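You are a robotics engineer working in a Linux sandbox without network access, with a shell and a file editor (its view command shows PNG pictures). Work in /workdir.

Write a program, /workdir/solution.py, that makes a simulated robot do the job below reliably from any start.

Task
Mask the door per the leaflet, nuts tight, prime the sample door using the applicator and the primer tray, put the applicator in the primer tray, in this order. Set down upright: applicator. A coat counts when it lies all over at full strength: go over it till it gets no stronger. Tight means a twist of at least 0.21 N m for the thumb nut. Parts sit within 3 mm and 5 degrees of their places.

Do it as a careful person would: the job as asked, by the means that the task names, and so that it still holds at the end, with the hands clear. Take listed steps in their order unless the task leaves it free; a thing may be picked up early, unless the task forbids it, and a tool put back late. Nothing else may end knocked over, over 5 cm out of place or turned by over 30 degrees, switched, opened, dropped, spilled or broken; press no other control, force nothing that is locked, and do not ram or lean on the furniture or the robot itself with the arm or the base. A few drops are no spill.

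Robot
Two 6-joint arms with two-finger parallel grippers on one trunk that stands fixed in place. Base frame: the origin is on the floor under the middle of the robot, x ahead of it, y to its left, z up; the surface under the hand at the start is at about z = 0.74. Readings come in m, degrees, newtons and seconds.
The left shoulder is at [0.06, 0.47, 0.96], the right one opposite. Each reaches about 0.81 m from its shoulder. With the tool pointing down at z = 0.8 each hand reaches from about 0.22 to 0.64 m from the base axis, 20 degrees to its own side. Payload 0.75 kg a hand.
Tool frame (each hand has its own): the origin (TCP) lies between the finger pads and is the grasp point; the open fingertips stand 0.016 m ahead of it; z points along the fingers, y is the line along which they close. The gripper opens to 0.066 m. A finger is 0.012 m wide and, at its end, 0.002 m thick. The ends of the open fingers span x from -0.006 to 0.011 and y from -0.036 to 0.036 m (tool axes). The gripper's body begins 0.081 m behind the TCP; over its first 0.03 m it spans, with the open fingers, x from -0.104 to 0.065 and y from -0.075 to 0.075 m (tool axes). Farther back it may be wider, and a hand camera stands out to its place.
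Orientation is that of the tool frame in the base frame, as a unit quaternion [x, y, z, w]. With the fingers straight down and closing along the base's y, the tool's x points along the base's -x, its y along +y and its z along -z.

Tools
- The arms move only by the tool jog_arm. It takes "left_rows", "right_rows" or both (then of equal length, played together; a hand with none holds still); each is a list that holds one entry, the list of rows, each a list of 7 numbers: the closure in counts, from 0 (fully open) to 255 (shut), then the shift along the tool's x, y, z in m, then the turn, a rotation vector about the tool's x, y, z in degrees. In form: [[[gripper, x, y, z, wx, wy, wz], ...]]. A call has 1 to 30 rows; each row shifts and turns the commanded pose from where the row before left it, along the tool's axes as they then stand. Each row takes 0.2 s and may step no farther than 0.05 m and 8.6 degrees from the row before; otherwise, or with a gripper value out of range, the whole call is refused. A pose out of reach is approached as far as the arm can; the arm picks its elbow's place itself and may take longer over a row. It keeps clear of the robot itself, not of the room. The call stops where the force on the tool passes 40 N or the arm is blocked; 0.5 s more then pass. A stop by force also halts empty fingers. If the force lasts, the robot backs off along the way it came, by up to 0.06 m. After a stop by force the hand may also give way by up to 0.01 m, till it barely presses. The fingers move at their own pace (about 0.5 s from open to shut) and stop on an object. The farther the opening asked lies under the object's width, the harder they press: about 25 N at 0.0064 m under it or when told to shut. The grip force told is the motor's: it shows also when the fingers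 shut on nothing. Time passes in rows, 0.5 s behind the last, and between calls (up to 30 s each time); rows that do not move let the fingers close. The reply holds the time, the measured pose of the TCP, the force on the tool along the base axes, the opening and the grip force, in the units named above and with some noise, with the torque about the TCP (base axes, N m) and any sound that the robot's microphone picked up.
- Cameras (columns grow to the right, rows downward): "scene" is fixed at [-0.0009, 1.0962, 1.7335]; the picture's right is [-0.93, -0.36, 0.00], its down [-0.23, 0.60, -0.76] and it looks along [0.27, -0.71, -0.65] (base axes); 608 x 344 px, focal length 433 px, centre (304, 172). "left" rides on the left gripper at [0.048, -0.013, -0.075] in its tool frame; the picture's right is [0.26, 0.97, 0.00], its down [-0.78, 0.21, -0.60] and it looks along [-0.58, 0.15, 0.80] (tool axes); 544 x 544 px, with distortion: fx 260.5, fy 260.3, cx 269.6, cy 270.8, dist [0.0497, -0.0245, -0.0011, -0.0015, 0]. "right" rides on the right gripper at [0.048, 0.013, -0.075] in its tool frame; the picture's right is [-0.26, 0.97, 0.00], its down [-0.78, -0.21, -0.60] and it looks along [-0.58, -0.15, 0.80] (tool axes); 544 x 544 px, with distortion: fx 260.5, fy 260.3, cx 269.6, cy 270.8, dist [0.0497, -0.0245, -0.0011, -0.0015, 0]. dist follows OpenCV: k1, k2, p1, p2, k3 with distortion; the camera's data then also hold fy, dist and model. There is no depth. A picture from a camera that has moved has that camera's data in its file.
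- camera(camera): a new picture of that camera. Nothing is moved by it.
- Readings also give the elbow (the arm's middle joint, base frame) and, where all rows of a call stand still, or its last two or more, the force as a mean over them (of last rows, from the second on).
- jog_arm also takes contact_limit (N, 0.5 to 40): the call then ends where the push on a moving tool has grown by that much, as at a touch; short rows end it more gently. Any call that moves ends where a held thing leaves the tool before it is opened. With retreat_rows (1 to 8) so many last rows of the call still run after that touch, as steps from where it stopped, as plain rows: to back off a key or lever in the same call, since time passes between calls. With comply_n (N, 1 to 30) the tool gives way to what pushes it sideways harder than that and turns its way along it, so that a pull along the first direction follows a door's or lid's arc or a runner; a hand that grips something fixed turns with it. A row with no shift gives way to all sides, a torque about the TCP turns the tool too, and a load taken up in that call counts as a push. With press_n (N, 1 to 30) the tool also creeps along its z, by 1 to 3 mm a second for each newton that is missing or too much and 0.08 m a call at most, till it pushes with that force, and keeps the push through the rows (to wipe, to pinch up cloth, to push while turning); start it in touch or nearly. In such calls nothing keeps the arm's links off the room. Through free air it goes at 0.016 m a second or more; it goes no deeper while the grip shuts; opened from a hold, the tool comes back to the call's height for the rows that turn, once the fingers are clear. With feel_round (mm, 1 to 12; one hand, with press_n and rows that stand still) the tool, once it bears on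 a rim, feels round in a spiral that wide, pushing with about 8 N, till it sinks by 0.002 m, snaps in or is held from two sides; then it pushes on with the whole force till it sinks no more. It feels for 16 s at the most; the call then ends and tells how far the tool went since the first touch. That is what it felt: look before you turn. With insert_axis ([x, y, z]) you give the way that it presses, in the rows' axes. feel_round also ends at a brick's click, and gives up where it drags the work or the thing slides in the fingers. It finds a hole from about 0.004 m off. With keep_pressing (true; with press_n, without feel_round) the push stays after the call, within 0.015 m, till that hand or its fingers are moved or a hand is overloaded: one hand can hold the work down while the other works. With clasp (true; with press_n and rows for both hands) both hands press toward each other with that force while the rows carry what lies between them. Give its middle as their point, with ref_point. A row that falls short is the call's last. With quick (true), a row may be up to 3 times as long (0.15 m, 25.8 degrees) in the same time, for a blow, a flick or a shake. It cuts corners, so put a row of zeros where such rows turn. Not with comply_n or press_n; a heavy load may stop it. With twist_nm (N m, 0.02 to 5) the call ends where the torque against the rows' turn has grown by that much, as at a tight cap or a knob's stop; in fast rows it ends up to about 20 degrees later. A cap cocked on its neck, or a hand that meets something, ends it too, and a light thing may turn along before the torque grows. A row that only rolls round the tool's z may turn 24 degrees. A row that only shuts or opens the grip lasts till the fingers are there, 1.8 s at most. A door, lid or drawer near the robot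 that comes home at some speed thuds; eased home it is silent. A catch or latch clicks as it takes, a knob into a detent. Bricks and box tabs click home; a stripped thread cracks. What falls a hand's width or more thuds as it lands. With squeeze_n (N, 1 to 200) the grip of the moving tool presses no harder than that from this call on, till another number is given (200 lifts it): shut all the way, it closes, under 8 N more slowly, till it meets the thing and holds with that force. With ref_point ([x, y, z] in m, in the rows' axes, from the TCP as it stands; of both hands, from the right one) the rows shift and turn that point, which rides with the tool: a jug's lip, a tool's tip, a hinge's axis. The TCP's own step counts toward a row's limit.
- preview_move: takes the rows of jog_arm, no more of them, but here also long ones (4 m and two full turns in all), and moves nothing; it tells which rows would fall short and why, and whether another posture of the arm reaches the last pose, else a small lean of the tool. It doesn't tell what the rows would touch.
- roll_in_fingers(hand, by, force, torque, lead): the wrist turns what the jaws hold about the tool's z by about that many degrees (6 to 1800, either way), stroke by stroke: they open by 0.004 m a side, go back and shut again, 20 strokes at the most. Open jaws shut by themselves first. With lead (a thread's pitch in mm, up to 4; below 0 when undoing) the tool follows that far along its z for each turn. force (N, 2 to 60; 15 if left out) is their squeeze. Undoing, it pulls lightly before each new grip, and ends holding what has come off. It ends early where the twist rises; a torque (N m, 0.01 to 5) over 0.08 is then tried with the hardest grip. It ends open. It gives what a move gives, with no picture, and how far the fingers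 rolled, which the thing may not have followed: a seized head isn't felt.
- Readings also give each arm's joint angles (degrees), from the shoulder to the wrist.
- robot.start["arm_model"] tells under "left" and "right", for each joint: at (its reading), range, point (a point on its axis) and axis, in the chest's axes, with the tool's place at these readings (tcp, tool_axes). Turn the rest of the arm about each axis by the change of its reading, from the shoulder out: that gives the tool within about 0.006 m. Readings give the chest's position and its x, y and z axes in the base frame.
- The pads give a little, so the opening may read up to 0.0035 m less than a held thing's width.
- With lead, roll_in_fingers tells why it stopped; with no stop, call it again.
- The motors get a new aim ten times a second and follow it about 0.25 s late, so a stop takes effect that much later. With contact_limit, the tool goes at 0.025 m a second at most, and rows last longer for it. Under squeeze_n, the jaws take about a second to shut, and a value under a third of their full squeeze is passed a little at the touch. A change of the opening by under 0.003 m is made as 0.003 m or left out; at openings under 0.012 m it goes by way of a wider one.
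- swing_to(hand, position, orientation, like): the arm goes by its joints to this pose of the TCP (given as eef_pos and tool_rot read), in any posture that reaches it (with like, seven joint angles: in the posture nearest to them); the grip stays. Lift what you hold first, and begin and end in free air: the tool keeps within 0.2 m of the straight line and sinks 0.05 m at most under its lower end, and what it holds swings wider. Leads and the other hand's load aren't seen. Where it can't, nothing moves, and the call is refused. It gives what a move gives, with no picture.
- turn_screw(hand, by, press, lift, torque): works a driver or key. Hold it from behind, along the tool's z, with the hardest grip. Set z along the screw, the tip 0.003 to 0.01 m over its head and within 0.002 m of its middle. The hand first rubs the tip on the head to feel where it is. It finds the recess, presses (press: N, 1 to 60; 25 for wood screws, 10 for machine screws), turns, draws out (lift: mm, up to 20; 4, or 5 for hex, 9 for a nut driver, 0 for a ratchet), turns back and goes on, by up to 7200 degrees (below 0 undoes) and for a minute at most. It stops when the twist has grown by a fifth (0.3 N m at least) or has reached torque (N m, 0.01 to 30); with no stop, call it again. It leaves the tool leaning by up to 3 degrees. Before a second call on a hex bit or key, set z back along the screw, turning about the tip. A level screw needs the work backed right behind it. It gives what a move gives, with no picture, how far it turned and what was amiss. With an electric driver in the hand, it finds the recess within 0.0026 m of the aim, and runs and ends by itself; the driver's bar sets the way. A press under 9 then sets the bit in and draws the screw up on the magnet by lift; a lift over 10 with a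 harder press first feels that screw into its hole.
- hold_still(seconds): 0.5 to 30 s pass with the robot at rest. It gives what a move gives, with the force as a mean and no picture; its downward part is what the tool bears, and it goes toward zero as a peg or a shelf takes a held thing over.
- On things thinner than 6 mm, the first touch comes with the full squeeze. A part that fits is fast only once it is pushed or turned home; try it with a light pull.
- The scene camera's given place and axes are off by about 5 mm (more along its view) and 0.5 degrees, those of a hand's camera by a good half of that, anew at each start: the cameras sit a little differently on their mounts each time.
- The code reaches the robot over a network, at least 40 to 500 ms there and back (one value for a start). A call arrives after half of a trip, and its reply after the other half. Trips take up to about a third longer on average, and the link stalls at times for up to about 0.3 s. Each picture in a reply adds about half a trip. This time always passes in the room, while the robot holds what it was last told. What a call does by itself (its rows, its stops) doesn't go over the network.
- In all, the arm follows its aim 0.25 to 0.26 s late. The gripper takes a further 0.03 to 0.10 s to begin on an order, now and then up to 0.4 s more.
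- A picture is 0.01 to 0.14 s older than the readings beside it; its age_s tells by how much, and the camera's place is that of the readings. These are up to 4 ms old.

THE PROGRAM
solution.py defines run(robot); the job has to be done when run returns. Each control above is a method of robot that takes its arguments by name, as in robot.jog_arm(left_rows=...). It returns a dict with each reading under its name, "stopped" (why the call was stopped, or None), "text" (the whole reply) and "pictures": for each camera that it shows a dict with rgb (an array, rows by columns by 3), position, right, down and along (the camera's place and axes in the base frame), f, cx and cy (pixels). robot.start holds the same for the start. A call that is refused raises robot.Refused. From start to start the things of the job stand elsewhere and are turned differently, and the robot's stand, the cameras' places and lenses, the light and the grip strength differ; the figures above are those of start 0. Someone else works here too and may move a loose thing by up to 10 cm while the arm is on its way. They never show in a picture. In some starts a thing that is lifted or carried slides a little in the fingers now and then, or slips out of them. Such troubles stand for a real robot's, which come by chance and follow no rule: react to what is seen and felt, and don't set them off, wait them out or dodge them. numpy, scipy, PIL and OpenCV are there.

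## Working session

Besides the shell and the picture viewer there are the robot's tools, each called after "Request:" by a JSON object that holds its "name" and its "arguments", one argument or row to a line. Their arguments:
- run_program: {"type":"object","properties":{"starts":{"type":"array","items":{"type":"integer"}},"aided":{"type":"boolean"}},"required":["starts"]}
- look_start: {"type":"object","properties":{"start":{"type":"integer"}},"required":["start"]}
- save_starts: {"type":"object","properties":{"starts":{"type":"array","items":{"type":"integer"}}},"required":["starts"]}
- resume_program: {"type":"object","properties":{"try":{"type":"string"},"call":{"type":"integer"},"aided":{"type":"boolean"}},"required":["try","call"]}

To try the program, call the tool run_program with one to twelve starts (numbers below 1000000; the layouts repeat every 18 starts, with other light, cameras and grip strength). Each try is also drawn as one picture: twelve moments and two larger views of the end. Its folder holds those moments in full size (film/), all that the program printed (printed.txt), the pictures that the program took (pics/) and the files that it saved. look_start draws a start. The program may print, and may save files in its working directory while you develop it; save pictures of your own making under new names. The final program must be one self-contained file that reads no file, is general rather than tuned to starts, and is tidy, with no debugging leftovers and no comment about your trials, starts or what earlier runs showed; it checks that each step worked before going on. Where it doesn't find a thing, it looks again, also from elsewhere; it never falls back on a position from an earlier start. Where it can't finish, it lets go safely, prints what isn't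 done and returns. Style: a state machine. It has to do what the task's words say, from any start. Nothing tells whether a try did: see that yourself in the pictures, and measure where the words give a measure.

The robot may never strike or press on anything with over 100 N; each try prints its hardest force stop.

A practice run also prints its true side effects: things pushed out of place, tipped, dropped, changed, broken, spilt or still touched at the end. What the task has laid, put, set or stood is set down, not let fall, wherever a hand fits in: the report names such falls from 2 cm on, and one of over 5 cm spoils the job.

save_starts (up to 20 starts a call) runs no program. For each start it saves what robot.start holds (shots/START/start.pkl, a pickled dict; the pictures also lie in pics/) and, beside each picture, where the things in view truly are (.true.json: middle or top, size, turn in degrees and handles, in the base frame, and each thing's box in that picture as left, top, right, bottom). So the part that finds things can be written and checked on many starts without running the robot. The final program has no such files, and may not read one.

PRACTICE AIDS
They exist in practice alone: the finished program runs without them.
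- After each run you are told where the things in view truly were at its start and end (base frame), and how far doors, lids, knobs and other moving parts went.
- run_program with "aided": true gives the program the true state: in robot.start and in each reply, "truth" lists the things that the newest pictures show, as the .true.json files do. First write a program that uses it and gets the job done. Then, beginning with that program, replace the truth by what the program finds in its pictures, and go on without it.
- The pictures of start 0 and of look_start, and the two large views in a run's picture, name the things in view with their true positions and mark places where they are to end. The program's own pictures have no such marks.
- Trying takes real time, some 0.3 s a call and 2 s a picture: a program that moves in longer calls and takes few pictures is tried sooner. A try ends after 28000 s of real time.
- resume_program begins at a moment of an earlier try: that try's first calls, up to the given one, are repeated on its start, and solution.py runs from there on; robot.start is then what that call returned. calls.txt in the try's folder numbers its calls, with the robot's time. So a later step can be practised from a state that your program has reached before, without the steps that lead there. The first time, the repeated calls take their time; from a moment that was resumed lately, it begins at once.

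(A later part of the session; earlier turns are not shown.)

```bash
cd /workdir && cat src/f_cell.py
```

```text
from e_bench import *


# ---------------------------------------------------------------- the work cell

TABLE_HEIGHT, TABLE_EDGE = 0.74, -0.185
LONGEST_SLIDE = 0.012  # in the fingers, before a thing is gripped anew


def panel_poses(turn, margin):
    """Poses of the pad at this turn: in the middle of the panel, then in each corner at a margin from the walls."""
    room = PANEL - np.abs(rot_z(turn)[:2, :2]) @ PAD - 2 * margin
    return [frame(rot_z(turn), (x, y, PANEL_TOP)) for x, y in [(0, 0), *rectangle(*room)]]


class Cell:
    """The robot with all that it has found out about the table."""

    def __init__(self, robot):
        self.robot = robot
        self.base = inverse(frame(at=self.door_place() + TABLE_HEIGHT * UP))
        self.arms = [Arm(robot, name, self.base) for name in ('left', 'right')]
        self.fixed = fixed_boxes(self.base)
        self.leaflet = [(np.eye(4), (0.2, -0.32, 0), (0.4, 0.35, 0.12)),  # ample room for it till it has been seen
                        (np.eye(4), (0.26, -0.32, 0), (0.4, 0.35, 0.28))]
        self.things = []
        self.views = []
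        self.handled = set()

    def door_place(self):
        """Roughly where the door lies, in the base frame with the table at height zero."""
        pictures = self.robot.start['pictures']
        for _ in range(3):
            views = [View(picture, shifted(camera_pose(picture), -TABLE_HEIGHT * UP), colour_cast(picture['rgb']))
                     for picture in pictures.values()]
            score, pose = max((best_places([view], 'wood', DOOR.prisms[0][0], DOOR_TOP, (0.15, -0.5), (0.85, 0.5),
                                           np.arange(-30, 31, 5) * DEG, 1, 0.005)[0] for view in views),
                              key=lambda found: found[0])
            if score > 0.45:
                return pose[:3, 3]
            pictures = {name: self.robot.camera(camera=name)['pictures'][name] for name in pictures}
        raise Trouble('the door is not to be seen')

    def loose(self, kind):
        return [thing for thing in self.things if thing.kind is kind and not thing.mounted]

    def space(self, *without):
        return Space(self.fixed + self.leaflet + [box for t in self.things if t not in without for box in t.boxes()])

    # -- getting about

    def swept(self, arm):
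        """Points on the hand and on its load."""
        points = hand_points(round(max(arm.width, OPEN_WIDTH * (1 - arm.closure / 255)), 3))
        if arm.load:
            carried = apply(inverse(arm.hold), arm.load.kind.shape.points)
            points = np.r_[points, np.c_[carried, np.zeros(len(carried))]]
        return points

    def park(self, arm):
        if not arm.parked:
            arm.closure = 0
            goal = frame(pointing(-arm.side * 20 * DEG), apply(self.base, (0.30, arm.side * 0.47, 1.0)))
            arm.swing(route(arm, goal, self.space(), self.swept(arm)), 1.3, False)
            arm.parked = True

    def travel(self, arm, goal, pace=1.0, rest=True):
        """Moves an arm by a free way, with the other one parked."""
        for other in self.arms:
            if other is not arm:
                self.park(other)
        arm.swing(route(arm, goal, self.space(arm.load), self.swept(arm)), pace, rest)

    # -- looking

    def calibration_poses(self, arm, count):
        """The readings for looks at the door that tell most about the arm's errors."""
        random, space, choices = np.random.default_rng(len(self.views)), self.space(), []
        for _ in range(3000):
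            lean, bank, roll, distance = random.uniform((-15, -25, -100, 0.2), (50, 25, 100, 0.3))
            axes = pointing(arm.bearing(np.zeros(3)), lean * DEG, bank * DEG) @ rot_z(roll * DEG)
            tool = sighted(arm, axes, DOOR_TOP * UP, distance)
            read, strays = arm.solve(tool), [shifted(tool, by) for by in ((0.05, 0, 0), -0.05 * UP)]
            if read is not None and min(space.clearance(stray, hand_points(OPEN_WIDTH)) for stray in strays) >= 0.03:
                back = inverse(arm.camera_at(read))
                slopes = np.array([change_of(np.eye(4), arm.camera_at(read, arm.errors + 1e-3 * error) @ back)
                                   for error in np.diag(arm.SPREAD)]) / np.repeat([3e-7, 1.5e-6], 3)
                choices.append((read, slopes @ slopes.T))
                if len(choices) == 120:
                    break
        known, chosen = np.eye(len(arm.SPREAD)), []
        while choices and len(chosen) < count:
            read, gain = choices.pop(np.argmax([np.linalg.slogdet(known + gain)[1] for _, gain in choices]))
            known += gain
            chosen.append(read)
        return chosen

    def calibrate(self, arm):
        """Looks at the bare door from all round to learn where the hand and its camera truly are."""
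        poses, views = self.calibration_poses(arm, 10), []
        while poses:
            arm.swing([poses.pop(np.argmin([np.abs(read - arm.read).max() for read in poses]))], 1.3, False)
            view, guess = arm.look(), np.eye(4)
            if len(arm.sightings) < 2:
                guess = best_places([view], 'wood', DOOR.prisms[0][0], DOOR_TOP, (-0.25, -0.25), (0.25, 0.25),
                                    np.arange(-10, 11, 5) * DEG, 1, 0.004)[0][1]
            fit = Fit(DOOR, guess, [view], [0.03] * 3 + [0.08] * 3, (30, 16, 8, 4, 3))
            if fit.count > 100 and fit.share > 0.7:
                arm.sight(view, fit)
            views.append(view)
        for view in views:
            view.pose = arm.camera_at(view.read)
        self.views += views

    def scan(self, arm, swerve=0.0):
        """Looks over the arm's side of the table from above."""
        for x, y in ((0.0, 0.0), (-0.19, 0.0), (-0.15, 0.16), (0.08, 0.18), (0.06, 0.44), (-0.12, 0.40)):
            tool = viewpoint(arm, self.space(), np.array([x, arm.side * y, 0]), 0.33, 5 * DEG, swerve)
            if tool is not None:
                self.travel(arm, tool, 1.3, False)
                self.views.append(arm.look())

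    def past_others(self, pose, view, *without):
        """The view without the things that stand higher than this pose and may hide it."""
        higher = [thing for thing in self.things if thing not in without and thing.pose[2, 3] > pose[2, 3] + 0.004]
        return view.past([solid for thing in higher for solid in thing.solids()])

    def locate(self, kind, views, guesses, doubt, *without):
        """The sound fits of things of a kind near these poses, apart from one another and the rest; best first."""
        def vacant(pose):
            clear = Space(taken).clearance(pose, np.r_[middle, 0.004][None], False) > 0
            return clear and (pose[2, 3] > 0.02 or jig.clearance(pose, np.array([[0, 0, 0.005, 0]]), False) > 0)

        taken = self.leaflet + [box for thing in self.things if thing not in without for box in thing.boxes()]
        jig, middle, fits, best = Space(self.fixed), kind.shape.prisms[0][2] * UP, [], []
        for guess in filter(vacant, guesses):
            near = [self.past_others(guess, view, *without) for view in clearest(views, apply(guess, middle), 5)]
            fit = near and refit(kind, guess, near, doubt=doubt)
            if fit and np.linalg.norm((fit.pose - guess)[:3, 3]) < 0.025:
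                fits.append(fit)
        for fit in sorted(fits, key=lambda fit: 1.5 * fit.pose[2, 3] - fit.quality):  # one view does not tell heights
            if vacant(fit.pose):
                taken += Thing(kind, fit.pose).boxes()
                best.append(fit)
        return best

    def search(self, kind, hints, wanted):
        """Finds things upright on the table or else, if their kind has been handled, wherever they may have got to."""
        guesses = hints + likely_places(kind, self.views, np.eye(4))
        fits = self.locate(kind, self.views, guesses, LEVEL)
        if kind in self.handled and sum(fit.quality > CLEAR_FIT for fit in fits) < wanted:
            for rest, floor in list(itertools.product(kind.rests, FLOORS))[1:]:
                guesses += likely_places(kind, self.views, shifted(rest, floor * UP))
            fits = self.locate(kind, self.views, guesses, LEVEL if kind is THUMB_NUT else ASKEW)
            fits = [fit for fit in fits if fit.quality > 0.55 or fit.count > 100]
        return [Thing(kind, fit.pose) for fit in fits[:wanted]]

    def take_stock(self):
        """Renews the list of loose things from the views; tells whether all have been found."""
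        hints = {kind: [thing.pose for thing in self.loose(kind)] for kind in KINDS}
        self.things = [thing for thing in self.things if thing.mounted]
        for kind in KINDS:
            wanted = kind.count - sum(thing.kind is kind for thing in self.things)
            if wanted:
                self.things += self.search(kind, hints[kind], wanted)
        return len(self.things) == sum(kind.count for kind in KINDS)

    def check(self, thing, view, reaches):
        """Updates a resting thing's pose from a view; tells whether it shows there, and no better elsewhere."""
        fit = refit(thing.kind, thing.pose, [self.past_others(thing.pose, view, thing)], reaches)
        if fit and fit.quality < CLEAR_FIT:
            place, rest = thing.pose[:2, 3], shifted(thing.pose, thing.pose[:3, 3] * (-1, -1, 0))
            guesses = likely_places(thing.kind, [view], rest, place - 0.25, place + 0.25)
            for rival in self.locate(thing.kind, [view], guesses, LEVEL, thing):
                if rival.count > 1.2 * fit.count and np.linalg.norm((rival.pose - fit.pose)[:3, 3]) > 0.01:
                    return False
        if fit:
            thing.pose = fit.pose
        return fit is not None

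    def look(self, arm):
        """A view from the hand. It also tells how a load sits in the fingers, in which it may have slid down."""
        thing, view = arm.load, arm.look()
        if thing:
            if not arm.holding:
                raise Trouble(f'the {thing.kind.name} is not in the fingers')
            tool, best = arm.tool_at(view.read), None
            for slide in (0, 0.007, 0.014, 0.021):
                fit = Fit(thing.kind.shape, shifted(tool @ inverse(arm.hold), -slide * UP), [view],
                          [0.004, 0.001, 0.004, 1 * DEG, 4 * DEG, 1 * DEG], axes=tool[:3, :3])
                if best is None or fit.count > 1.2 * best.count + 2:
                    best = fit
                if best.share > 0.7:
                    break
            if best.sound:
                arm.hold = inverse(best.pose) @ tool
            thing.pose = arm.tool @ inverse(arm.hold)
        return view

    def watch(self, arm, thing, reaches=(30, 16, 8, 4, 3)):
        """Makes sure that a resting thing and its neighbours are still where they were."""
        view = self.look(arm)
        if not self.check(thing, view, reaches):
            raise Trouble(f'the {thing.kind.name} is not where it was')
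        for other in self.things:
            near = np.linalg.norm((other.pose - thing.pose)[:3, 3]) < 0.2
            if near and not other.mounted and other not in (thing, arm.load):
                hiding = [solid for t in self.things if t is not other for solid in t.solids()]
                if filled(other.kind.shape, other.pose, [view.past(hiding)]) < 0.25:
                    raise Trouble(f'the {other.kind.name} is not where it was')

    # -- handling

    def take(self, arm, thing, grasp):
        """Picks a thing up, looking at it on the way down."""
        arm.closure = 0
        self.travel(arm, backed_off(thing.pose @ grasp.tool))
        self.watch(arm, thing)
        arm.closure = closure_for(grasp.opening)
        arm.glide(shifted(thing.pose @ grasp.tool, 0.002 * UP))
        self.watch(arm, thing, (16, 8, 4, 3))
        arm.settle(thing.pose @ grasp.tool, 0.0018, thing.kind.pad)
        self.handled.add(thing.kind)
        arm.grip(0)
        if abs(arm.width + 0.001 - grasp.span) > 0.004:
            raise Trouble(f'the fingers have missed the {thing.kind.name}')
        arm.load, arm.grasp, arm.hold = thing, grasp, inverse(thing.pose) @ arm.tool
        arm.glide(shifted(arm.tool, 0.03 * UP))
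        self.look(arm)

    def hover(self, arm, pose, height):
        """Carries the load to a height over this pose and sees how it sits in the fingers there."""
        self.travel(arm, shifted(pose @ arm.hold, (height + 0.015) * UP), rest=False)
        self.look(arm)
        arm.glide(shifted(pose @ arm.hold, height * UP))
        self.look(arm)

    def release(self, arm):
        arm.grip(arm.grasp.opening)
        arm.load = None
        arm.glide(backed_off(arm.tool))

    def set_down(self, arm, pose):
        """Lowers the load till it stands at this pose, and lets go."""
        thing = arm.load
        arm.glide(shifted(pose @ arm.hold, -0.004 * UP), 0.004)
        thing.pose = arm.tool @ inverse(arm.hold)
        if thing.pose[2, 3] - pose[2, 3] > 0.007:
            raise Trouble(f'the {thing.kind.name} has met something on its way down')
        thing.pose = shifted(pose, (thing.pose - pose)[:3, 3] * (1, 1, 0))
        self.release(arm)
        self.watch(arm, thing)

    def let_down(self, arm):
        """Lowers the load till it rests on whatever is under it, and lets go."""
        goal = arm.tool
        with contextlib.suppress(Stopped):
            while arm.tool[2, 3] - goal[2, 3] < 0.008 and goal[2, 3] > 0:
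                goal = shifted(goal, -0.008 * UP)
                arm.trace([goal], free=False)
        arm.load.pose = arm.tool @ inverse(arm.hold)
        self.release(arm)

    def put(self, arm, station):
        pose = station.best(arm, arm.grasp)[1][0]
        self.hover(arm, pose, 0.015)
        self.set_down(arm, pose)

    def station(self, thing, poses, period=None):
        """A choice of single poses, each also turned by the thing's period or by another."""
        return Station([[turned] for pose in poses for turned in thing.kind.alike(pose, period)], self.space(thing))

    def resting_places(self, thing):
        """Stations where a thing can be left for a while; a wet one only on the panel."""
        kind, space, poses = thing.kind, self.space(thing), []
        turns = np.arange(0, max(kind.period - DEG, DEG), 30 * DEG)
        if not thing.wet:
            rim = np.c_[kind.shape.points, np.full(len(kind.shape.points), 0.015)]
            beside = (-0.34, -0.26, -0.21, -0.17, 0.17, 0.21, 0.26)
            for x, y, turn in itertools.product((-0.12, -0.05, 0.03), beside, turns):
                pose = frame(rot_z(turn), (x, y, 0))
                if apply(pose, rim[:, :3])[:, 0].min() > TABLE_EDGE and space.clearance(pose, rim, False) > 0:
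                    poses.append(pose)
        if thing.wet or kind is THUMB_NUT:
            poses += [pose for turn in turns for pose in panel_poses(turn, 0.007)]
        if kind is SIDE and len(self.loose(SIDE)) == 2 and not self.loose(END):  # across the end shields' handles
            poses += [frame(rot_z(side * 90 * DEG), (0, 0, DOOR_TOP + 0.018)) for side in (1, -1)]
        return [Station([[turned] for turned in kind.alike(pose)], space) for pose in poses]

    def turning_places(self, thing):
        """Stations where a thing that has toppled can be laid down turned, for a grip from another side."""
        if thing.pose[2, 2] > 0.9:
            return []
        space, pivot = self.space(thing), frame(at=apply(thing.pose, thing.kind.grip))
        poses = [pivot @ frame(rot_z(turn)) @ inverse(pivot) @ thing.pose for turn in np.arange(1, 12) * 30 * DEG]
        body = np.c_[thing.kind.shape.points, np.zeros(len(thing.kind.shape.points))]
        least = min(0.003, space.clearance(thing.pose, body, False) - 0.001)
        return [Station([[turned] for turned in thing.kind.alike(pose)], space) for pose in poses
                if space.clearance(pose, body, False) > least]

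    def plan(self, thing, here, goals, later):
        """The first leg of the best way to the goals: cost, arm, grasp, and the resting place if it needs one."""
        best = (*best_leg(self.arms, thing.kind, [here, *goals], later), None)
        if best[0] > REGRASP_COST * (1.3 + len(later)):
            for place in self.resting_places(thing) + self.turning_places(thing):
                onward = best_leg(self.arms, thing.kind, [*goals, place], later)[0] + REGRASP_COST
                if onward < best[0]:
                    cost, arm, grasp = best_leg(self.arms, thing.kind, [here, place])
                    best = min(best, (cost + onward, arm, grasp, place), key=lambda option: option[0])
        return best

    def holder(self):
        return next((arm for arm in self.arms if arm.load), None)

    def put_aside(self, arm, onward=lambda place: 0):
        """Leaves the load at the resting place that costs least with the onward way from it."""
        best = cheapest([(place.best(arm, arm.grasp)[0], place) for place in self.resting_places(arm.load)], onward)
        if best is None:
            raise Trouble(f'there is no place to leave the {arm.load.kind.name}')
        self.put(arm, best[1])

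    def fetch(self, thing, goals, later=()):
        """Gets a thing into a hand that can work with it at all goals; gives that arm and the first goal's poses."""
        arm = self.holder()
        if arm and (np.linalg.norm((arm.hold - arm.grasp.tool)[:3, 3]) > LONGEST_SLIDE or
                    max(goal.best(arm, arm.grasp)[0] for goal in goals) > 1.5 * REGRASP_COST):
            self.put_aside(arm, lambda place: min(100, best_leg(self.arms, thing.kind, [*goals, place], later)[0]))
        for _ in range(3):
            if not self.holder():
                here = self.station(thing, [thing.pose])
                _, arm, grasp, place = self.plan(thing, here, goals, later)
                if arm is None:
                    break
                thing.pose = here.best(arm, grasp)[1][0]
                self.take(arm, thing, grasp)
                if place:
                    self.put(arm, place)
        if not self.holder():
            raise Trouble(f'the {thing.kind.name} cannot be brought to its place')
        return arm, goals[0].best(arm, arm.grasp)[1]
```

```bash
cd /workdir && cat src/g_job.py
```

```text
from f_cell import *


# ---------------------------------------------------------------- masking

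NUT_SEAT, NUT_START, PITCH = DOOR_TOP + 2 * PLATE, 0.044, 0.00125
STROKE_OPENING, KNURL = 0.044, 18 * DEG
TIGHT = 0.21  # newton metres


class Seat:
    """The place of a part that goes over posts, and how far below their tips it lies."""

    def __init__(self, name, kind, pose, depth):
        self.name, self.kind, self.pose, self.depth = name, kind, pose, depth
        self.part = None
        self.twist = None  # that a nut resists with, once it has been run down

    @property
    def empty(self):
        return not (self.part and self.part.mounted)

    @property
    def loose(self):
        return self.kind is THUMB_NUT and self.twist is None

    def offsets(self, pose):
        """How far each hole of the part at this pose lies from its place."""
        holes = self.kind.shape.holes
        return min((apply(pose, holes) - apply(goal, holes) for goal in self.kind.alike(self.pose)), key=np.linalg.norm)

    def height(self, part):
        return self.offsets(part.pose)[:, 2].max()

    def bears(self, part):
        return part.kind is self.kind and np.linalg.norm(self.offsets(part.pose), axis=1).max() < 0.0045

    def fill(self, part):
        self.part, part.pose, part.mounted = part, self.pose.copy(), True


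def leaflet_seats():
    """The parts in the order in which they go on."""
    ends = [Seat(f'{name} end shield', END, frame(at=(0, side * PIN_Y, DOOR_TOP)), PIN_TOP - DOOR_TOP)
            for name, side in (('left', 1), ('right', -1))]
    flanks = [Seat(f'{name} side shield', SIDE, frame(rot_z(-side * 90 * DEG), (side * (POST_X - HOLE_Y), 0, DOOR_TOP)),
                   STUD_TOP - DOOR_TOP) for name, side in (('far', 1), ('near', -1))]
    nuts = [Seat(f'{name} thumb nut', THUMB_NUT, frame(at=(side * POST_X, 0, NUT_START)), STUD_TOP - NUT_START)
            for name, side in (('far', 1), ('near', -1))]
    return ends + flanks + nuts


def feel(arm, top, shifts, wiggle, **options):
    """Moves the load by these shifts from where it has the tool at the top pose, turning it to and fro."""
    part = top @ inverse(arm.hold)
    with contextlib.suppress(Stopped):
        arm.trace([nudged(part, np.r_[by, wiggle * np.sin(1.1 * k) * UP]) @ arm.hold for k, by in enumerate(shifts)]
                  + [shifted(top, shifts[-1][2] * UP)], **options)


def slide_home(cell, arm, seat):
    """Lowers the held part straight down for as long as it sinks."""
    last = np.inf
    while 0.004 < seat.height(arm.load) < last - 0.001:
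        last = seat.height(arm.load)
        with contextlib.suppress(Stopped):
            arm.glide(shifted(arm.tool, -last * UP), 0.003, free=False)
        cell.look(arm)


def thread_on(cell, arm, seat, goal):
    """Feels the held part onto its posts, circling as it sinks, and lowers it all the way."""
    part = arm.load
    cell.hover(arm, goal, seat.depth + 0.005)
    for radius, wiggle in ((0.0012, 0.2), (0.0025, 0.5), (0.003, 0.7), (0.004, 1.0), (0.005, 1.3)):
        top = shifted(goal @ arm.hold, seat.depth * UP)
        with contextlib.suppress(Stopped):
            arm.settle(shifted(top, 0.003 * UP), 0.001, inverse(arm.hold)[:3, 3], 0.1 if seat.kind.period else 0.01, 4)
        seeking = [*np.outer([0.001, -0.001, -0.003], UP), *spiral((0.0007, radius), (0.003, 0.006), 2.5)]
        feel(arm, top, seeking, wiggle * DEG)
        cell.look(arm)
        if seat.height(part) < seat.depth - 0.002:
            sinking = spiral((0.001, 0.001), (0.006, seat.depth + 0.001), 1 + 60 * seat.depth)
            feel(arm, top, sinking, wiggle * DEG, free=False)
            cell.look(arm)
            slide_home(cell, arm, seat)
            if seat.height(part) < seat.depth / 2:
                return
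        arm.glide(shifted(arm.tool, (top[2, 3] + 0.007 - arm.tool[2, 3]) * UP), free=False)
        cell.look(arm)
    raise Trouble(f'the {seat.name} does not go onto its posts')


def far_views(cell, arm, pose):
    """Views of a place from farther and farther off."""
    for distance in (0.2, 0.26):
        tool = viewpoint(arm, cell.space(), pose[:3, 3], distance, 20 * DEG)
        if tool is not None:
            cell.travel(arm, tool)
            yield arm.look()


def sits(cell, arm, seat, part):
    """Looks whether the part lies at its seat, from nearby and then from farther off."""
    spread = [0.005] * 3 + [0.05, 0.05, 0.05 if part.kind.period else 1e-4]
    for view in itertools.chain([arm.look()], far_views(cell, arm, seat.pose)):
        fit = Fit(part.kind.shape, part.pose, [cell.past_others(part.pose, view, part)], spread)
        if fit.sound:
            part.pose = fit.pose
            if seat.bears(part):
                return True
    return False


def stroke_pose(nut, grasp, heading):
    return frame(rot_z(heading), nut.pose[:3, 3]) @ grasp.tool


def stroke_plan(cell, nut):
    """The arm, the grasp and the headings of the longest free clockwise stroke about the nut."""
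    space, hand, best = cell.space(nut), hand_points(STROKE_OPENING), (0, None, None, None)
    for arm, grasp in itertools.product(cell.arms, THUMB_NUT.grasps):
        def free(heading):
            tool = stroke_pose(nut, grasp, heading)
            low = frame(tool[:3, :3], tool[:3, 3] + (NUT_SEAT - nut.pose[2, 3]) * UP)
            return max(effort(arm.solve(tool)), effort(arm.solve(low))) < 2.4 and space.clearance(low, hand) > 0.003

        ahead = arm.bearing(nut.pose[:3, 3]) + (np.pi if grasp.lean < 0 else 0)
        for fine, run in itertools.groupby(ahead + np.arange(105, -106, -5) * DEG, free):
            headings = list(run)
            worth = fine * grasp.usual * (headings[0] - headings[-1]) * np.cos(grasp.lean)
            if worth > best[0]:
                best = worth, arm, grasp, headings
    if best[0] < 12 * DEG:
        raise Trouble('no hand can turn the thumb nut')
    return best[1:]


def see_height(nut, view):
    """Updates the height of a nut on its stud; tells whether it shows there."""
    fit = Fit(NUT, nut.pose, [view], [0.001, 0.001, 0.002, 0.005, 0.005, 1e-4], (8, 4, 3))
    if fit.sound:
        nut.pose[2, 3] = fit.pose[2, 3]
    return fit.sound


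def reach_round(cell, arm, nut, tool):
    """Brings the open fingers round a nut, if it is still on its stud."""
    arm.closure = closure_for(STROKE_OPENING)
    cell.travel(arm, backed_off(tool))
    if not see_height(nut, arm.look()):
        nut.mounted = any(see_height(nut, view) for view in far_views(cell, arm, nut.pose))
        if not nut.mounted:
            raise Trouble('the thumb nut is not on its stud')
        cell.travel(arm, backed_off(tool))
    arm.glide(tool)


def swivel(arm, nut, grasp, headings, goal, **options):
    """Turns the hand round the nut from the nearest of these headings to the goal; shut, it does not rise."""
    now = min(headings, key=lambda heading: np.linalg.norm(change_of(stroke_pose(nut, grasp, heading), arm.tool)))
    way = np.linspace(now, goal, 2 + int(abs(goal - now) / (8 * DEG)))[1:]
    sag = min(0, (arm.tool - stroke_pose(nut, grasp, now))[2, 3]) * (arm.closure == 255)
    arm.trace([shifted(stroke_pose(nut, grasp, heading), sag * UP) for heading in way], free=False, **options)


def stroke(arm, nut, grasp, headings, goal):
    """Grips the nut and turns it; gives the twist that the wrist is left with, or None if the turn was stopped."""
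    arm.closure = 255
    with contextlib.suppress(Stopped):
        swivel(arm, nut, grasp, headings, goal, rest=False)
    if arm.width < grasp.span - 0.006:
        raise Trouble('the fingers have slipped off the thumb nut')
    arm.closure, axis = closure_for(STROKE_OPENING), arm.tool[:3, 2]
    return None if arm.reply['stopped'] else np.dot(arm.reply[f'{arm.name}_ft_torque'], axis) / axis[2]


def run_down(cell, nut):
    """Turns a nut down, in short strokes at the start and toward the end, till the full grip slips round it.

    Gives the twist of the hardest strokes beyond that of the strokes in which the nut ran free.
    """
    arm, grasp, headings = stroke_plan(cell, nut)
    middle = np.mean(headings)
    reach_round(cell, arm, nut, stroke_pose(nut, grasp, middle))
    free, near = [0.1], []
    turned = overrun = twist = unseen = 0
    while twist < TIGHT and overrun < 2600 * DEG:
        to_go = (nut.pose[2, 3] - NUT_SEAT - 0.0012) / PITCH * 360 * DEG
        sweep = min(np.ptp(headings), 70 * DEG + turned / 3, max(50 * DEG, to_go))
        swivel(arm, nut, grasp, headings, middle + sweep / 2)
        arm.settle(stroke_pose(nut, grasp, middle + sweep / 2), 0.002, THUMB_NUT.pad, 0.005, 3)
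        unseen = 0 if see_height(nut, arm.look()) else unseen + 1
        if unseen > 2 or turned - overrun > 10 * 360 * DEG:
            raise Trouble('the thumb nut is not seen to come down')
        short = min(KNURL, sweep / 2) * (0.382 * len(near) % 1)  # a slipping grip's twist swells with each knurl
        low, felt = nut.pose[2, 3] < NUT_SEAT + 0.0025, stroke(arm, nut, grasp, headings, middle - sweep / 2 + short)
        if felt is not None:
            (near if low else free).append(felt)
        twist = sorted(near)[-3] - np.median(free) if len(near) >= 3 else 0
        turned, overrun = turned + sweep, overrun + sweep * low
        nut.pose[2, 3] = max(NUT_SEAT, nut.pose[2, 3] - PITCH * sweep / (360 * DEG))
    swivel(arm, nut, grasp, headings, middle)
    arm.glide(backed_off(arm.tool))
    return twist


# ---------------------------------------------------------------- priming

PATCH = np.array([(x, y, 0) for x in np.linspace(-0.005, 0.005, 6) for y in np.linspace(-0.006, 0.006, 6)])
PATCHES = np.array([PATCH + (x, y, PANEL_TOP)
                    for x in np.linspace(-0.033, 0.033, 4) for y in np.linspace(-0.06, 0.06, 5)])
PRESS = 0.008  # how far below a surface the arm aims to press the pad on it
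FULL_COAT, BARE_WOOD, STRONGER = 0.125, 0.24, 0.035  # in warmth of colour


def wipe_station(cell, applicator):
    """The middle of the panel and then its corners, for each way round that the pad can lie square in it."""
    return Station([panel_poses(turn, 0.0045) for turn in np.arange(4) * 90 * DEG], cell.space(applicator))


def rub(cell, arm, poses):
    """Lowers the pad at the first pose, slides it through the others and back, and lifts it."""
    tools = [shifted(pose @ arm.hold, -PRESS * UP) for pose in [*poses, poses[0]]]
    arm.glide(tools[0], 0.005, rest=False)
    height = (arm.tool @ inverse(arm.hold) - poses[0])[2, 3]
    if abs(height) > 0.006:
        raise Trouble('the applicator does not lie on the surface')
    arm.trace([tool for leg in itertools.pairwise(tools) for tool in line(*leg, 0.008)], rest=False, free=False)
    arm.glide(shifted(poses[0] @ arm.hold, 0.035 * UP), free=False)
    cell.look(arm)


def coat_warmth(cell, arm):
    """How warm in colour each patch of the panel is: primer is grey, wood is not. Looks past the applicator."""
    def past_hand(view):
        return view.past([apply(arm.tool_at(view.read) @ inverse(arm.hold), solid) for solid in APPLICATOR.solids])

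    def shown(view):
        view = view.past([solid for thing in cell.things if thing.mounted for solid in thing.solids()])
        pixels, depth = view.project(PATCHES)
        return pixels, (sample(view.blind.astype(np.float32), pixels, 1) < 0.01) & (depth > 0.03)

    trial, space, points, options = past_hand(arm.look()), cell.space(arm.load), cell.swept(arm), []
    for by in itertools.product(np.arange(-0.15, 0.16, 0.05), np.arange(-0.2, 0.21, 0.05), (0.04, 0.09)):
        tool = shifted(arm.tool, by)
        if effort(arm.solve(tool)) < 2 and space.clearance(tool, points) > 0.015:
            trial.pose = arm.camera_at(arm.solve(tool))
            options.append((tool, shown(trial)[1].mean(1) > 0.7, np.linalg.norm(by)))
    warmth = np.full(len(PATCHES), np.nan)
    for _ in range(min(5, len(options))):
        unseen = np.isnan(warmth)
        tool, expected, _ = options.pop(np.argmax([(o[1] & unseen).sum() - 4 * o[2] for o in options]))
        if (expected & unseen).any():
            cell.travel(arm, tool)
            view = past_hand(cell.look(arm))
            pixels, visible = shown(view)
            colour = np.minimum(sample(view.rgb, pixels) * view.balance, 232)
            for k in np.flatnonzero(unseen & (visible.mean(1) > 0.3)):
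                red, _, blue = np.median(colour[k, visible[k]], 0)
                warmth[k] = np.log((red + 1) / (blue + 1))
    return warmth


# ---------------------------------------------------------------- the state machine

class State(enum.Enum):
    CALIBRATE = enum.auto()
    SURVEY = enum.auto()
    MOUNT = enum.auto()
    TIGHTEN = enum.auto()
    DIP = enum.auto()
    WIPE = enum.auto()
    STOW = enum.auto()
    RECOVER = enum.auto()
    GIVE_UP = enum.auto()
    FINISH = enum.auto()
    DONE = enum.auto()


class Job:
    """Each state is the method of its name: it does one step, checks it and gives the next state."""

    PATIENCE = 5  # troubles in a row

    def __init__(self, robot):
        self.robot = robot
        self.cell = None
        self.state = State.CALIBRATE
        self.troubles = 0
        self.seats = leaflet_seats()
        self.dips = self.rounds = 0
        self.fresh = False
        self.warmth = None
        self.primed = self.stowed = False

    def run(self):
        while self.state is not State.DONE:
            self.step()

    def step(self):
        try:
            self.state = getattr(self, self.state.name.lower())()
        except (Trouble, self.robot.Refused, np.linalg.LinAlgError) as trouble:
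            print(f'{self.state.name.lower()}: {trouble}')
            self.troubles += 1
            if self.state in (State.GIVE_UP, State.FINISH) or self.cell is None:
                self.report()
                self.state = State.DONE
            else:
                self.state = State.RECOVER if self.troubles <= self.PATIENCE else State.GIVE_UP

    def undone(self):
        """What is still to do, in order, each with its state."""
        steps = [(State.MOUNT, f'putting on the {seat.name}') for seat in self.seats if seat.empty]
        steps += [(State.TIGHTEN, f'tightening the {seat.name}') for seat in self.seats if seat.loose]
        steps += [(State.WIPE if self.fresh else State.DIP, 'priming the door')] * (not self.primed)
        return steps + [(State.STOW, 'putting the applicator in the tray')] * (not self.stowed)

    def advance(self):
        self.troubles = 0
        return self.next_state()

    def next_state(self):
        return self.undone()[0][0] if self.undone() else State.FINISH

    def report(self):
        for _, step in self.undone():
            print('not done:', step)
        for seat in self.seats:
            if seat.twist is not None and seat.twist < TIGHT:
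                print(f'not confirmed: that the {seat.name} is tight')

    def some(self, kind):
        if not self.cell.loose(kind):
            raise Trouble(f'no {kind.name} has been found')
        return self.cell.loose(kind)

    def the(self, kind):
        return self.some(kind)[0]

    def tray_station(self):
        return self.cell.station(self.the(PAD_TOOL), [shifted(self.the(PRIMER_TRAY).pose, PRIMER_TOP * UP)], 15 * DEG)

    def over_tray(self, also=(), later=()):
        """Brings the applicator over the tray and sees that the tray is still there."""
        cell, tray = self.cell, self.the(PRIMER_TRAY)
        arm, (pose,) = cell.fetch(self.the(PAD_TOOL), [self.tray_station(), *also], later)
        cell.hover(arm, pose, 0.03)
        cell.watch(arm, tray)
        pose = frame(pose[:3, :3], (*tray.pose[:2, 3], PRIMER_TOP))
        arm.glide(shifted(pose @ arm.hold, 0.014 * UP))
        cell.watch(arm, tray, (16, 8, 4, 3))
        return arm, pose

    # -- the states

    def calibrate(self):
        cell = self.cell = self.cell or Cell(self.robot)
        for arm in cell.arms:
            if len(arm.sightings) < 7:
                for each in cell.arms:
                    cell.park(each)
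                cell.calibrate(arm)
                if len(arm.sightings) < 7:
                    raise Trouble(f'the {arm.name} hand has not seen the door often enough')
                cell.scan(arm)
        cell.leaflet = leaflet_boxes(cell.views)
        return State.SURVEY

    def survey(self):
        cell = self.cell
        for swerve in (0, 45 * DEG, -45 * DEG):
            if swerve or not cell.views:
                for arm in sorted(cell.arms, key=lambda arm: arm.parked):
                    cell.scan(arm, swerve)
            if cell.take_stock():
                break
        cell.views = []
        for applicator in cell.loose(PAD_TOOL):
            applicator.wet = self.dips > 0
        for seat, thing in itertools.product(self.seats, cell.things):
            if seat.empty and seat.bears(thing):
                seat.fill(thing)
        return self.next_state()

    def mount(self):
        cell, seat = self.cell, next(seat for seat in self.seats if seat.empty)
        part = min(self.some(seat.kind), key=lambda part: (
            best_leg(cell.arms, seat.kind, [cell.station(part, [pose]) for pose in (part.pose, seat.pose)])[0],
            np.linalg.norm((part.pose - seat.pose)[:3, 3])))
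        arm, (goal,) = cell.fetch(part, [cell.station(part, [seat.pose])])
        thread_on(cell, arm, seat, goal)
        cell.release(arm)
        arm.grip(OPEN_WIDTH)
        if not sits(cell, arm, seat, part):
            raise Trouble(f'the {seat.name} does not lie at its place')
        seat.fill(part)
        return self.advance()

    def tighten(self):
        seat = next(seat for seat in self.seats if seat.loose)
        seat.twist = run_down(self.cell, seat.part)
        print(f'the {seat.name} is down and resists with {seat.twist:.2f} N m')
        return self.advance()

    def dip(self):
        cell, applicator = self.cell, self.the(PAD_TOOL)
        on_panel = [pose for turn in np.arange(6) * 30 * DEG for pose in panel_poses(turn, 0.007)]
        arm, pose = self.over_tray([cell.station(applicator, on_panel)], [wipe_station(cell, applicator)])
        self.dips, applicator.wet = self.dips + 1, True
        rub(cell, arm, [shifted(pose, (x, y, 0)) for x, y in [(0, 0), *rectangle(0.008, 0.008)]])
        self.fresh = True
        return State.WIPE

    def wipe(self):
        cell, applicator = self.cell, self.the(PAD_TOOL)
        arm, (middle, *corners) = cell.fetch(applicator, [wipe_station(cell, applicator)], [self.tray_station()])
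        cell.hover(arm, middle, 0.02)
        midline = [(corners[0] + corners[1]) / 2, (corners[2] + corners[3]) / 2]
        rub(cell, arm, [middle, *corners * 3, corners[0], *midline])
        before, self.warmth, self.rounds = self.warmth, coat_warmth(cell, arm), self.rounds + 1
        warmest = np.nanmax(self.warmth)
        settled = before is not None and not (before - self.warmth > STRONGER).any()
        self.primed = settled and warmest < (BARE_WOOD if self.dips > 1 else FULL_COAT)
        if not self.primed and self.rounds >= 6:
            return State.GIVE_UP
        self.fresh = warmest < FULL_COAT
        return self.advance()

    def stow(self):
        arm, pose = self.over_tray()
        self.cell.set_down(arm, pose)
        self.stowed = True
        return self.advance()

    def recover(self):
        """Frees the hands, then has everything looked for anew."""
        cell = self.cell
        for arm in cell.arms:
            if arm.holding:
                try:
                    arm.glide(shifted(arm.tool, 0.03 * UP), free=False)
                except Stopped:  # the load is caught
                    cell.let_down(arm)
                else:
                    cell.look(arm)
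                    cell.put_aside(arm)
            elif not arm.parked and arm.tool[2, 3] < 0.12:
                arm.load = None
                arm.grip(min(OPEN_WIDTH, max(arm.width + 0.016, 0.03)))
                arm.glide(backed_off(arm.tool), free=False)
            arm.load = None
        if any(len(arm.sightings) < 7 for arm in cell.arms):
            return State.CALIBRATE
        cell.views = []
        return State.SURVEY

    def give_up(self):
        if self.cell.holder():
            self.cell.let_down(self.cell.holder())
        return State.FINISH

    def finish(self):
        for arm in self.cell.arms:
            self.cell.park(arm)
        self.report()
        return State.DONE


def run(robot):
    Job(robot).run()
```

```bash
cd /workdir && cat dev/p4.py dev/p7.py; cat dev/y_log.py
```

```text
from util import *
import g_job
from g_job import *
import multiprocessing as mp, traceback
cv2.setNumThreads(1)
ERR=pickle.load(open('errs.pkl','rb'))
class Rb:
    class Refused(Exception): pass
def yaw_of(p): return np.arctan2(p[1,0],p[0,0])
def foot(kind,pose):
    return cv2.convexHull(np.float32(apply(pose,np.concatenate(kind.shape.solids))[:,:2]))[:,0]
def gap(a,b):
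    if cv2.intersectConvexConvex(a,b)[0]>0: return -1
    return min(min(-cv2.pointPolygonTest(b,(float(x),float(y)),True) for x,y in a),min(-cv2.pointPolygonTest(a,(float(x),float(y)),True) for x,y in b))
def world(seed):
    rng=np.random.default_rng(seed); U=rng.uniform
    while True:
        lx,ly,lyaw=U(.26,.34),U(-.10,.12),U(-10,10)*DEG
        leaf=frame(rot_z(lyaw),(lx,ly,0))@frame(rot_y(27*DEG),(-.09,0,0))
        polys=[np.float32(rectangle(.24,.25)),np.float32(apply(frame(rot_z(lyaw),leaf[:3,3]),np.c_[rectangle(.12,.42,.06),np.zeros(4)])[:,:2])]; things=[]
        spec=[(END,(-.07,.11),(.17,.23),18),(SIDE,(-.06,.14),(.27,.33),9),(SIDE,(-.06,.11),(.43,.51),180),
              (END,(-.17,.09),(-.34,-.16),180),(PRIMER_TRAY,(-.15,.30),(-.49,-.23),180),(PAD_TOOL,(-.18,.14),(-.53,.02),180),(THUMB_NUT,(-.2,.28),(-.51,.02),0),(THUMB_NUT,(-.2,.28),(-.51,.02),0)]
        for kind,X,Y,a in spec:
            for _ in range(200):
                x,y=U(*X),U(*Y); p=frame(rot_z((U(-a,a)+180*(kind is SIDE and rng.random()<.2))*DEG),(x,y,0)); f=foot(kind,p)
                if f[:,0].min()>-.208 and not (x>.1 and y>-.24) and gap(f,polys[0])>.008 and min(gap(f,q) for q in polys[1:])>(.014 if kind in(END,SIDE) else .024): break
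            else: break
            polys.append(f); things.append(Thing(kind,p))
        else:
            far=lambda p,d:min(np.linalg.norm(p+d-(.06,e*.47)) for e in(1,-1))
            ok=[d for d in itertools.product([.395,.445,.495],[-.02,.03,.08,.13,.18]) if np.hypot(d[0]-.06,d[1]+.47)<.77 and all(.25<far(t.pose[:2,3],d)<(.72 if t.kind in(THUMB_NUT,PRIMER_TRAY) else .60) for t in things)]
            if ok: dx,dy=ok[rng.integers(len(ok))]; break
    c=Cell.__new__(Cell); c.base=inverse(frame(at=(dx,dy,.74)))
    r=Rb(); r.start=pickle.load(open(f'../shots/{1000+seed%160}/start.pkl','rb')); c.robot=r; c.arms=[Arm(r,h,c.base) for h in('left','right')]
    k=rng.integers(len(ERR)//2)
    for a,e in zip(c.arms,ERR[2*k:]): a.errors=e.copy()
    c.things=things; c.fixed=fixed_boxes(c.base); c.leaflet=[(leaf,(-0.012, -0.23, 0), (0.1, 0.23, 0.31))]; c.views=[]; c.handled=set()
    return c,(dx,dy)
out=[]
def play(a,path,rest=True,free=True):
    a.read=np.array(path[-1]); a.parked=False
    a.width=max(OPEN_WIDTH*(1-a.closure/255),0) if a.closure<255 else a.width
Arm.play=play
def grip(a,w): a.closure=closure_for(w); a.width=w if w else a.span
Arm.grip=grip
Arm.settle=lambda a,goal,*r,**k: a.glide(goal)
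def look(c,a):
    if a.load: a.load.pose=a.tool@inverse(a.hold)
Cell.look=look; Cell.watch=lambda c,a,t,r=None: c.look(a)
_take=Cell.take
def take(c,a,t,g):
    a.span=g.span; out.append('%s:%s%d'%(t.kind.name[0],a.name[0].upper(),round(g.lean/DEG))); _take(c,a,t,g)
Cell.take=take
def sits(c,a,s,p): return True
g_job.sits=sits; g_job.PRESS=0.004
def run_down(c,n):
    a,g,h=stroke_plan(c,n); out.append('turn%s%d'%(a.name[0],np.ptp(h)/DEG)); t=stroke_pose(n,g,np.mean(h)); a.closure=closure_for(STROKE_OPENING)
    c.travel(a,backed_off(t)); a.glide(t); n.pose[2,3]=NUT_SEAT; a.glide(backed_off(a.tool)); return .3
g_job.run_down=run_down
g_job.coat_warmth=lambda c,a: np.zeros(20)
def seen(c):
    K=np.array([[260.5,0,269.6],[0,260.3,270.8]]); n=np.zeros(len(c.things))
    for a in c.arms:
        c.park(a)
    for a in c.arms:
        def lk(a=a):
            v=View.__new__(View); v.pose=a.camera_at(a.read); v.focal=np.array([260.5,260.3]); v.centre=np.array([269.6,270.8]); v.size=(544,544); v.blind=np.zeros(v.size,bool)
            return v.past([apply(a.tool,s) for s in finger_solids(.066)+[RAIL]])
        a.look=lk; c.scan(a)
    for v in c.views:
        for k,t in enumerate(c.things):
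            px,d=v.project(apply(t.pose,t.kind.shape.points)); n[k]+=((sample(v.blind.astype(np.float32),px[None],1)[0]<.5)&(d>.05)&(d<.55)).mean()>.7
    c.views=[]; return n
def one(seed):
    out.clear(); c,door=world(seed); j=Job(c.robot); j.cell=c; t0=time.time()
    desc=' '.join('%s(%.2f %.2f %d)'%(t.kind.name[0],*(t.pose[:2,3]+door),yaw_of(t.pose)/DEG) for t in c.things)
    try:
        n=seen(c); j.state=State.MOUNT
        while j.state is not State.DONE: j.state=getattr(j,j.state.name.lower())()
        bad=None
    except Trouble as e: bad='%s: %s @ %s'%(j.state.name,e,' < '.join(f.name for f in traceback.extract_tb(e.__traceback__)[::-1][:4]))
    return seed,door,bad,n,' '.join(out),desc,time.time()-t0
g_job.print=lambda *a:None
if __name__=='__main__':
    seeds=range(int(sys.argv[1]),int(sys.argv[2])) if sys.argv[1]!='-' else map(int,sys.argv[2:])
    for seed,door,bad,n,o,desc,t in mp.Pool(int(os.environ.get('N',2))).imap(one,seeds) if (os:=__import__('os')) else 0:
        print(seed,'door %.3f %.2f'%door,'BAD '+bad if bad else 'ok','seen',int(n.min()),o,'%.0fs'%t,('\n      '+desc+' '+str(n)) if bad or n.min()<1 else '',flush=True)
from p4 import *
def upto(seed,n):
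    c,door=world(seed); j=Job(c.robot); j.cell=c; j.state=State.MOUNT
    for a in c.arms: c.park(a)
    for _ in range(n): j.state=getattr(j,j.state.name.lower())()
    return c,j
def opts(c,kind,st):
    return ' '.join('%s%d/%d:%.1f'%(a.name[0],round(g.lean/DEG),round(g.heading/DEG),st.best(a,g)[0]) for a in c.arms for g in sorted(kind.grasps,key=lambda g:(g.heading,g.lean)) if st.best(a,g)[0]<np.inf)
if __name__=='__main__':
  for seed in map(int,sys.argv[2:]):
    c,j=upto(seed,int(sys.argv[1])); seat=next(s for s in j.seats if s.empty); print('=====',seed)
    for part in c.loose(seat.kind):
        print(part.pose[:3,3],yaw_of(part.pose)/DEG); print('  here',opts(c,part.kind,c.station(part,[part.pose])))
        for s in j.seats:
            if s.empty and s.kind is part.kind: print('  ',s.name,opts(c,part.kind,c.station(part,[s.pose])))
        R=c.resting_places(part); print('  places',len(R))
        if len(R)<8:
          for r in R: p=r.choices[0][0]; print('    ',p[:3,3],round(yaw_of(p)/DEG),opts(c,part.kind,r))
from g_job import *
import pickle,time,builtins,traceback,faulthandler
np.set_printoptions(precision=2,suppress=True,linewidth=200)
def yaw_of(pose): return np.arctan2(pose[1,0],pose[0,0])
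KN={k.name:k for k in KINDS}
MM=np.repeat([1000,1/DEG],3); LOG=[]; REP=[]; CALLS=[0]; T0=time.time(); SIM=[0]
_OUT=open('out.txt','w')
def say(*a): builtins.print('%4d'%CALLS[0],*[round(float(x),3) if isinstance(x,(float,np.floating)) else x for x in a],file=_OUT,flush=True)
def print(*a): say('!!',*a); builtins.print(*a)
class Spy:
    def __init__(s,robot): s.r=robot; s.start=robot.start; s.Refused=robot.Refused
    def __getattr__(s,k):
        f=getattr(s.r,k)
        def g(**kw):
            CALLS[0]+=1; faulthandler.dump_traceback_later(4000,exit=True,file=_OUT); r=f(**kw); faulthandler.dump_traceback_later(3000,exit=True,file=_OUT); SIM[0]=r.get('time_s',SIM[0])
            if k!='camera': REP.append(dict({q:v for q,v in r.items() if q not in('pictures','text')},n=CALLS[0],kw=kw))
            if r.get('stopped'): say('STOP',r['stopped'][:130],[r[a+'_contact_force'] for a in('left','right') if a+'_rows' in kw])
            for l in r['text'].split('\n'):
                if 'sound' in l or 'heard' in l: say('SOUND',l)
            return r
        return g
def wrap(owner,name,after):
    f=owner[name] if isinstance(owner,dict) else getattr(owner,name)
    def g(*a,**kw): return after(f,*a,**kw)
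    if isinstance(owner,dict): owner[name]=g
    else: setattr(owner,name,g)
def _look(f,a):
    v=f(a); LOG.append(dict(rgb=cv2.imencode('.jpg',v.rgb,[1,97,cv2.IMWRITE_JPEG_SAMPLING_FACTOR,cv2.IMWRITE_JPEG_SAMPLING_FACTOR_444])[1],pose=v.pose,focal=v.focal,centre=v.centre,cast=a.cast,blind=np.packbits(v.blind),arm=a.name,tool=a.tool_at(v.read),n=CALLS[0],width=a.width,load=a.load and a.load.kind.name,hold=a.hold)); v.log=LOG[-1]; return v
wrap(Arm,'look',_look)
FITS=[]; ALL=[]
def _fit(f,s,*a,**kw): f(s,*a,**kw); FITS[:]=[s]; ALL.append(s)
wrap(Fit,'__init__',_fit)
def fs(): s=FITS[0]; return '%d %.2f %.2f'%(s.count,s.share,getattr(s,'quality',-1))
def _check(f,c,t,*a):
    p=t.pose; ALL.clear(); r=f(c,t,*a); FITS[:]=ALL[:1]; say('  check',t.kind.name,change_of(p,t.pose)*MM if r else 'GONE',fs()); return r
wrap(Cell,'check',_check)
def _hold(f,c,a):
    h=a.hold; ALL.clear(); r=f(c,a); FITS[:]=sorted(ALL,key=lambda x:-x.count)[:1]
    if a.load: say('  hold',change_of(inverse(h),inverse(a.hold))*MM,h is not a.hold,fs(),'w',a.width,'at',a.load.pose[:3,3]*1000)
    return r
wrap(Cell,'look',_hold)
def _take(f,c,a,t,g):
    say('take',t.kind.name,a.name,'lean',round(g.lean/DEG),'head',round(g.heading/DEG),'at',t.pose[:3,3]*1000,round(yaw_of(t.pose)/DEG)); f(c,a,t,g); say('  miss',change_of(g.tool,a.hold)*MM,'grip',a.reply[a.name+'_grip_force'])
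wrap(Cell,'take',_take)
def _set(f,c,a,p):
    say('set_down',p[:3,3]*1000,round(yaw_of(p)/DEG)); f(c,a,p)
wrap(Cell,'set_down',_set)
def _rel(f,c,a):
    say('  release at',(a.tool@inverse(a.hold))[:3,3]*1000); f(c,a)
wrap(Cell,'release',_rel)
def _stock(f,c):
    for v in c.views: v.log['pose']=v.pose; v.log['stock']=CALLS[0]
    r=f(c); say('stock complete',r,' | '.join('%s %d %d %d %d tilt %d'%(t.kind.name[:5],*t.pose[:3,3]*1000,yaw_of(t.pose)/DEG,np.arccos(min(1,t.pose[2,2]))/DEG) for t in c.things if not t.mounted)); return r
wrap(Cell,'take_stock',_stock)
def _locate(f,c,k,v,g,d,*w):
    t=time.process_time(); r=f(c,k,v,g,d,*w)
    if len(v)>1: say('  locate',k.name,'askew' if d is ASKEW or len(g)>100 else '',len(g),'cpu %.0f'%(time.process_time()-t),' | '.join('%d %d %d t%d n%d q%.2f'%(*x.pose[:3,3]*1000,np.arccos(min(1,x.pose[2,2]))/DEG,x.count,x.quality) for x in r[:5]))
    return r
wrap(Cell,'locate',_locate)
def _settle(f,a,goal,*r,**kw):
    n=CALLS[0]; ok=f(a,goal,*r,**kw)
    if not ok: say('  unsettled',change_of(goal,a.tool)*MM)
    return ok
wrap(Arm,'settle',_settle)
G=globals()
def _sits(f,c,a,s,p):
    r=f(c,a,s,p); say('  sits',r,s.offsets(p.pose).ravel()*1000,fs()); return r
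wrap(G,'sits',_sits)
def _sh(f,n,v):
    z=n.pose[2,3]; r=f(n,v); d=np.linalg.norm((v.pose-n.pose)[:3,3])
    if not r or d>0.125: say('  height',r,'d %.3f z %.1f->%.1f'%(d,z*1000,n.pose[2,3]*1000),fs(),(FITS[0].pose-n.pose)[:2,3]*1000)
    return r
wrap(G,'see_height',_sh)
def _sp(f,c,n):
    a,g,h=r=f(c,n); say('  strokes',a.name,round(g.lean/DEG),round(h[0]/DEG),round(h[-1]/DEG)); return r
wrap(G,'stroke_plan',_sp)
def _stroke(f,a,n,g,h,goal):
    z=n.pose[2,3]; s=fs(); p=a.tool; t=f(a,n,g,h,goal); d=change_of(p@frame(at=THUMB_NUT.pad),a.tool@frame(at=THUMB_NUT.pad))*MM
    say('  stroke z %.1f'%(z*1000),s,'turn %.0f'%-d[5],'drift',d[:3],'twist',t,'w',a.width); return t
wrap(G,'stroke',_stroke)
def _cw(f,c,a):
    r=f(c,a); say('  coat\n',r.reshape(4,5)); return r
wrap(G,'coat_warmth',_cw)
class Pk(pickle.Pickler):
    def persistent_id(s,o):
        if isinstance(o,Spy): return ('robot',)
        if isinstance(o,Kind): return ('kind',o.name)
        if isinstance(o,Grasp): return [('grasp',k.name,i) for k in KINDS for i,g in enumerate(k.grasps) if g is o][0]
        if isinstance(o,State): return ('state',o.name)
        if isinstance(o,type) and o.__name__ in('Job','Cell','Arm','Thing','Seat','View'): return ('class',o.__name__)
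        if isinstance(o,dict) and 'pictures' in o and o['pictures']: return ('reply',{k:v for k,v in o.items() if k!='pictures'})
def flush(): pickle.dump(LOG,open('log.pkl','wb')); pickle.dump(REP,open('rep.pkl','wb'))
def save(job):
    if job.cell and not job.cell.views: Pk(open('state_%04d.pkl'%CALLS[0],'wb')).dump(job)
def restore(robot,path):
    spy=Spy(robot)
    class Un(pickle.Unpickler):
        def persistent_load(s,p): return {'robot':lambda:spy,'kind':lambda:KN[p[1]],'grasp':lambda:KN[p[1]].grasps[p[2]],'state':lambda:State[p[1]],'class':lambda:G[p[1]],'reply':lambda:p[1]}[p[0]]()
    CALLS[0]=int(path[-8:-4]); return Un(open('/workdir/runs/'+path,'rb')).load()
def drive(job,until=lambda job:False):
    try:
        while job.state is not State.DONE and not until(job):
            save(job); say('==',job.state.name,'real %.0f cpu %.0f sim %.0f'%(time.time()-T0,time.process_time(),SIM[0])); job.step()
            flush()
        say('== END real %.0f cpu %.0f sim %.0f'%(time.time()-T0,time.process_time(),SIM[0]))
    except Exception: say(traceback.format_exc()); raise
    finally: flush(); faulthandler.cancel_dump_traceback_later()
def run(robot):
    import resource
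    drive(Job(Spy(robot))); say('== RSS',resource.getrusage(resource.RUSAGE_SELF).ru_maxrss//1024)
```

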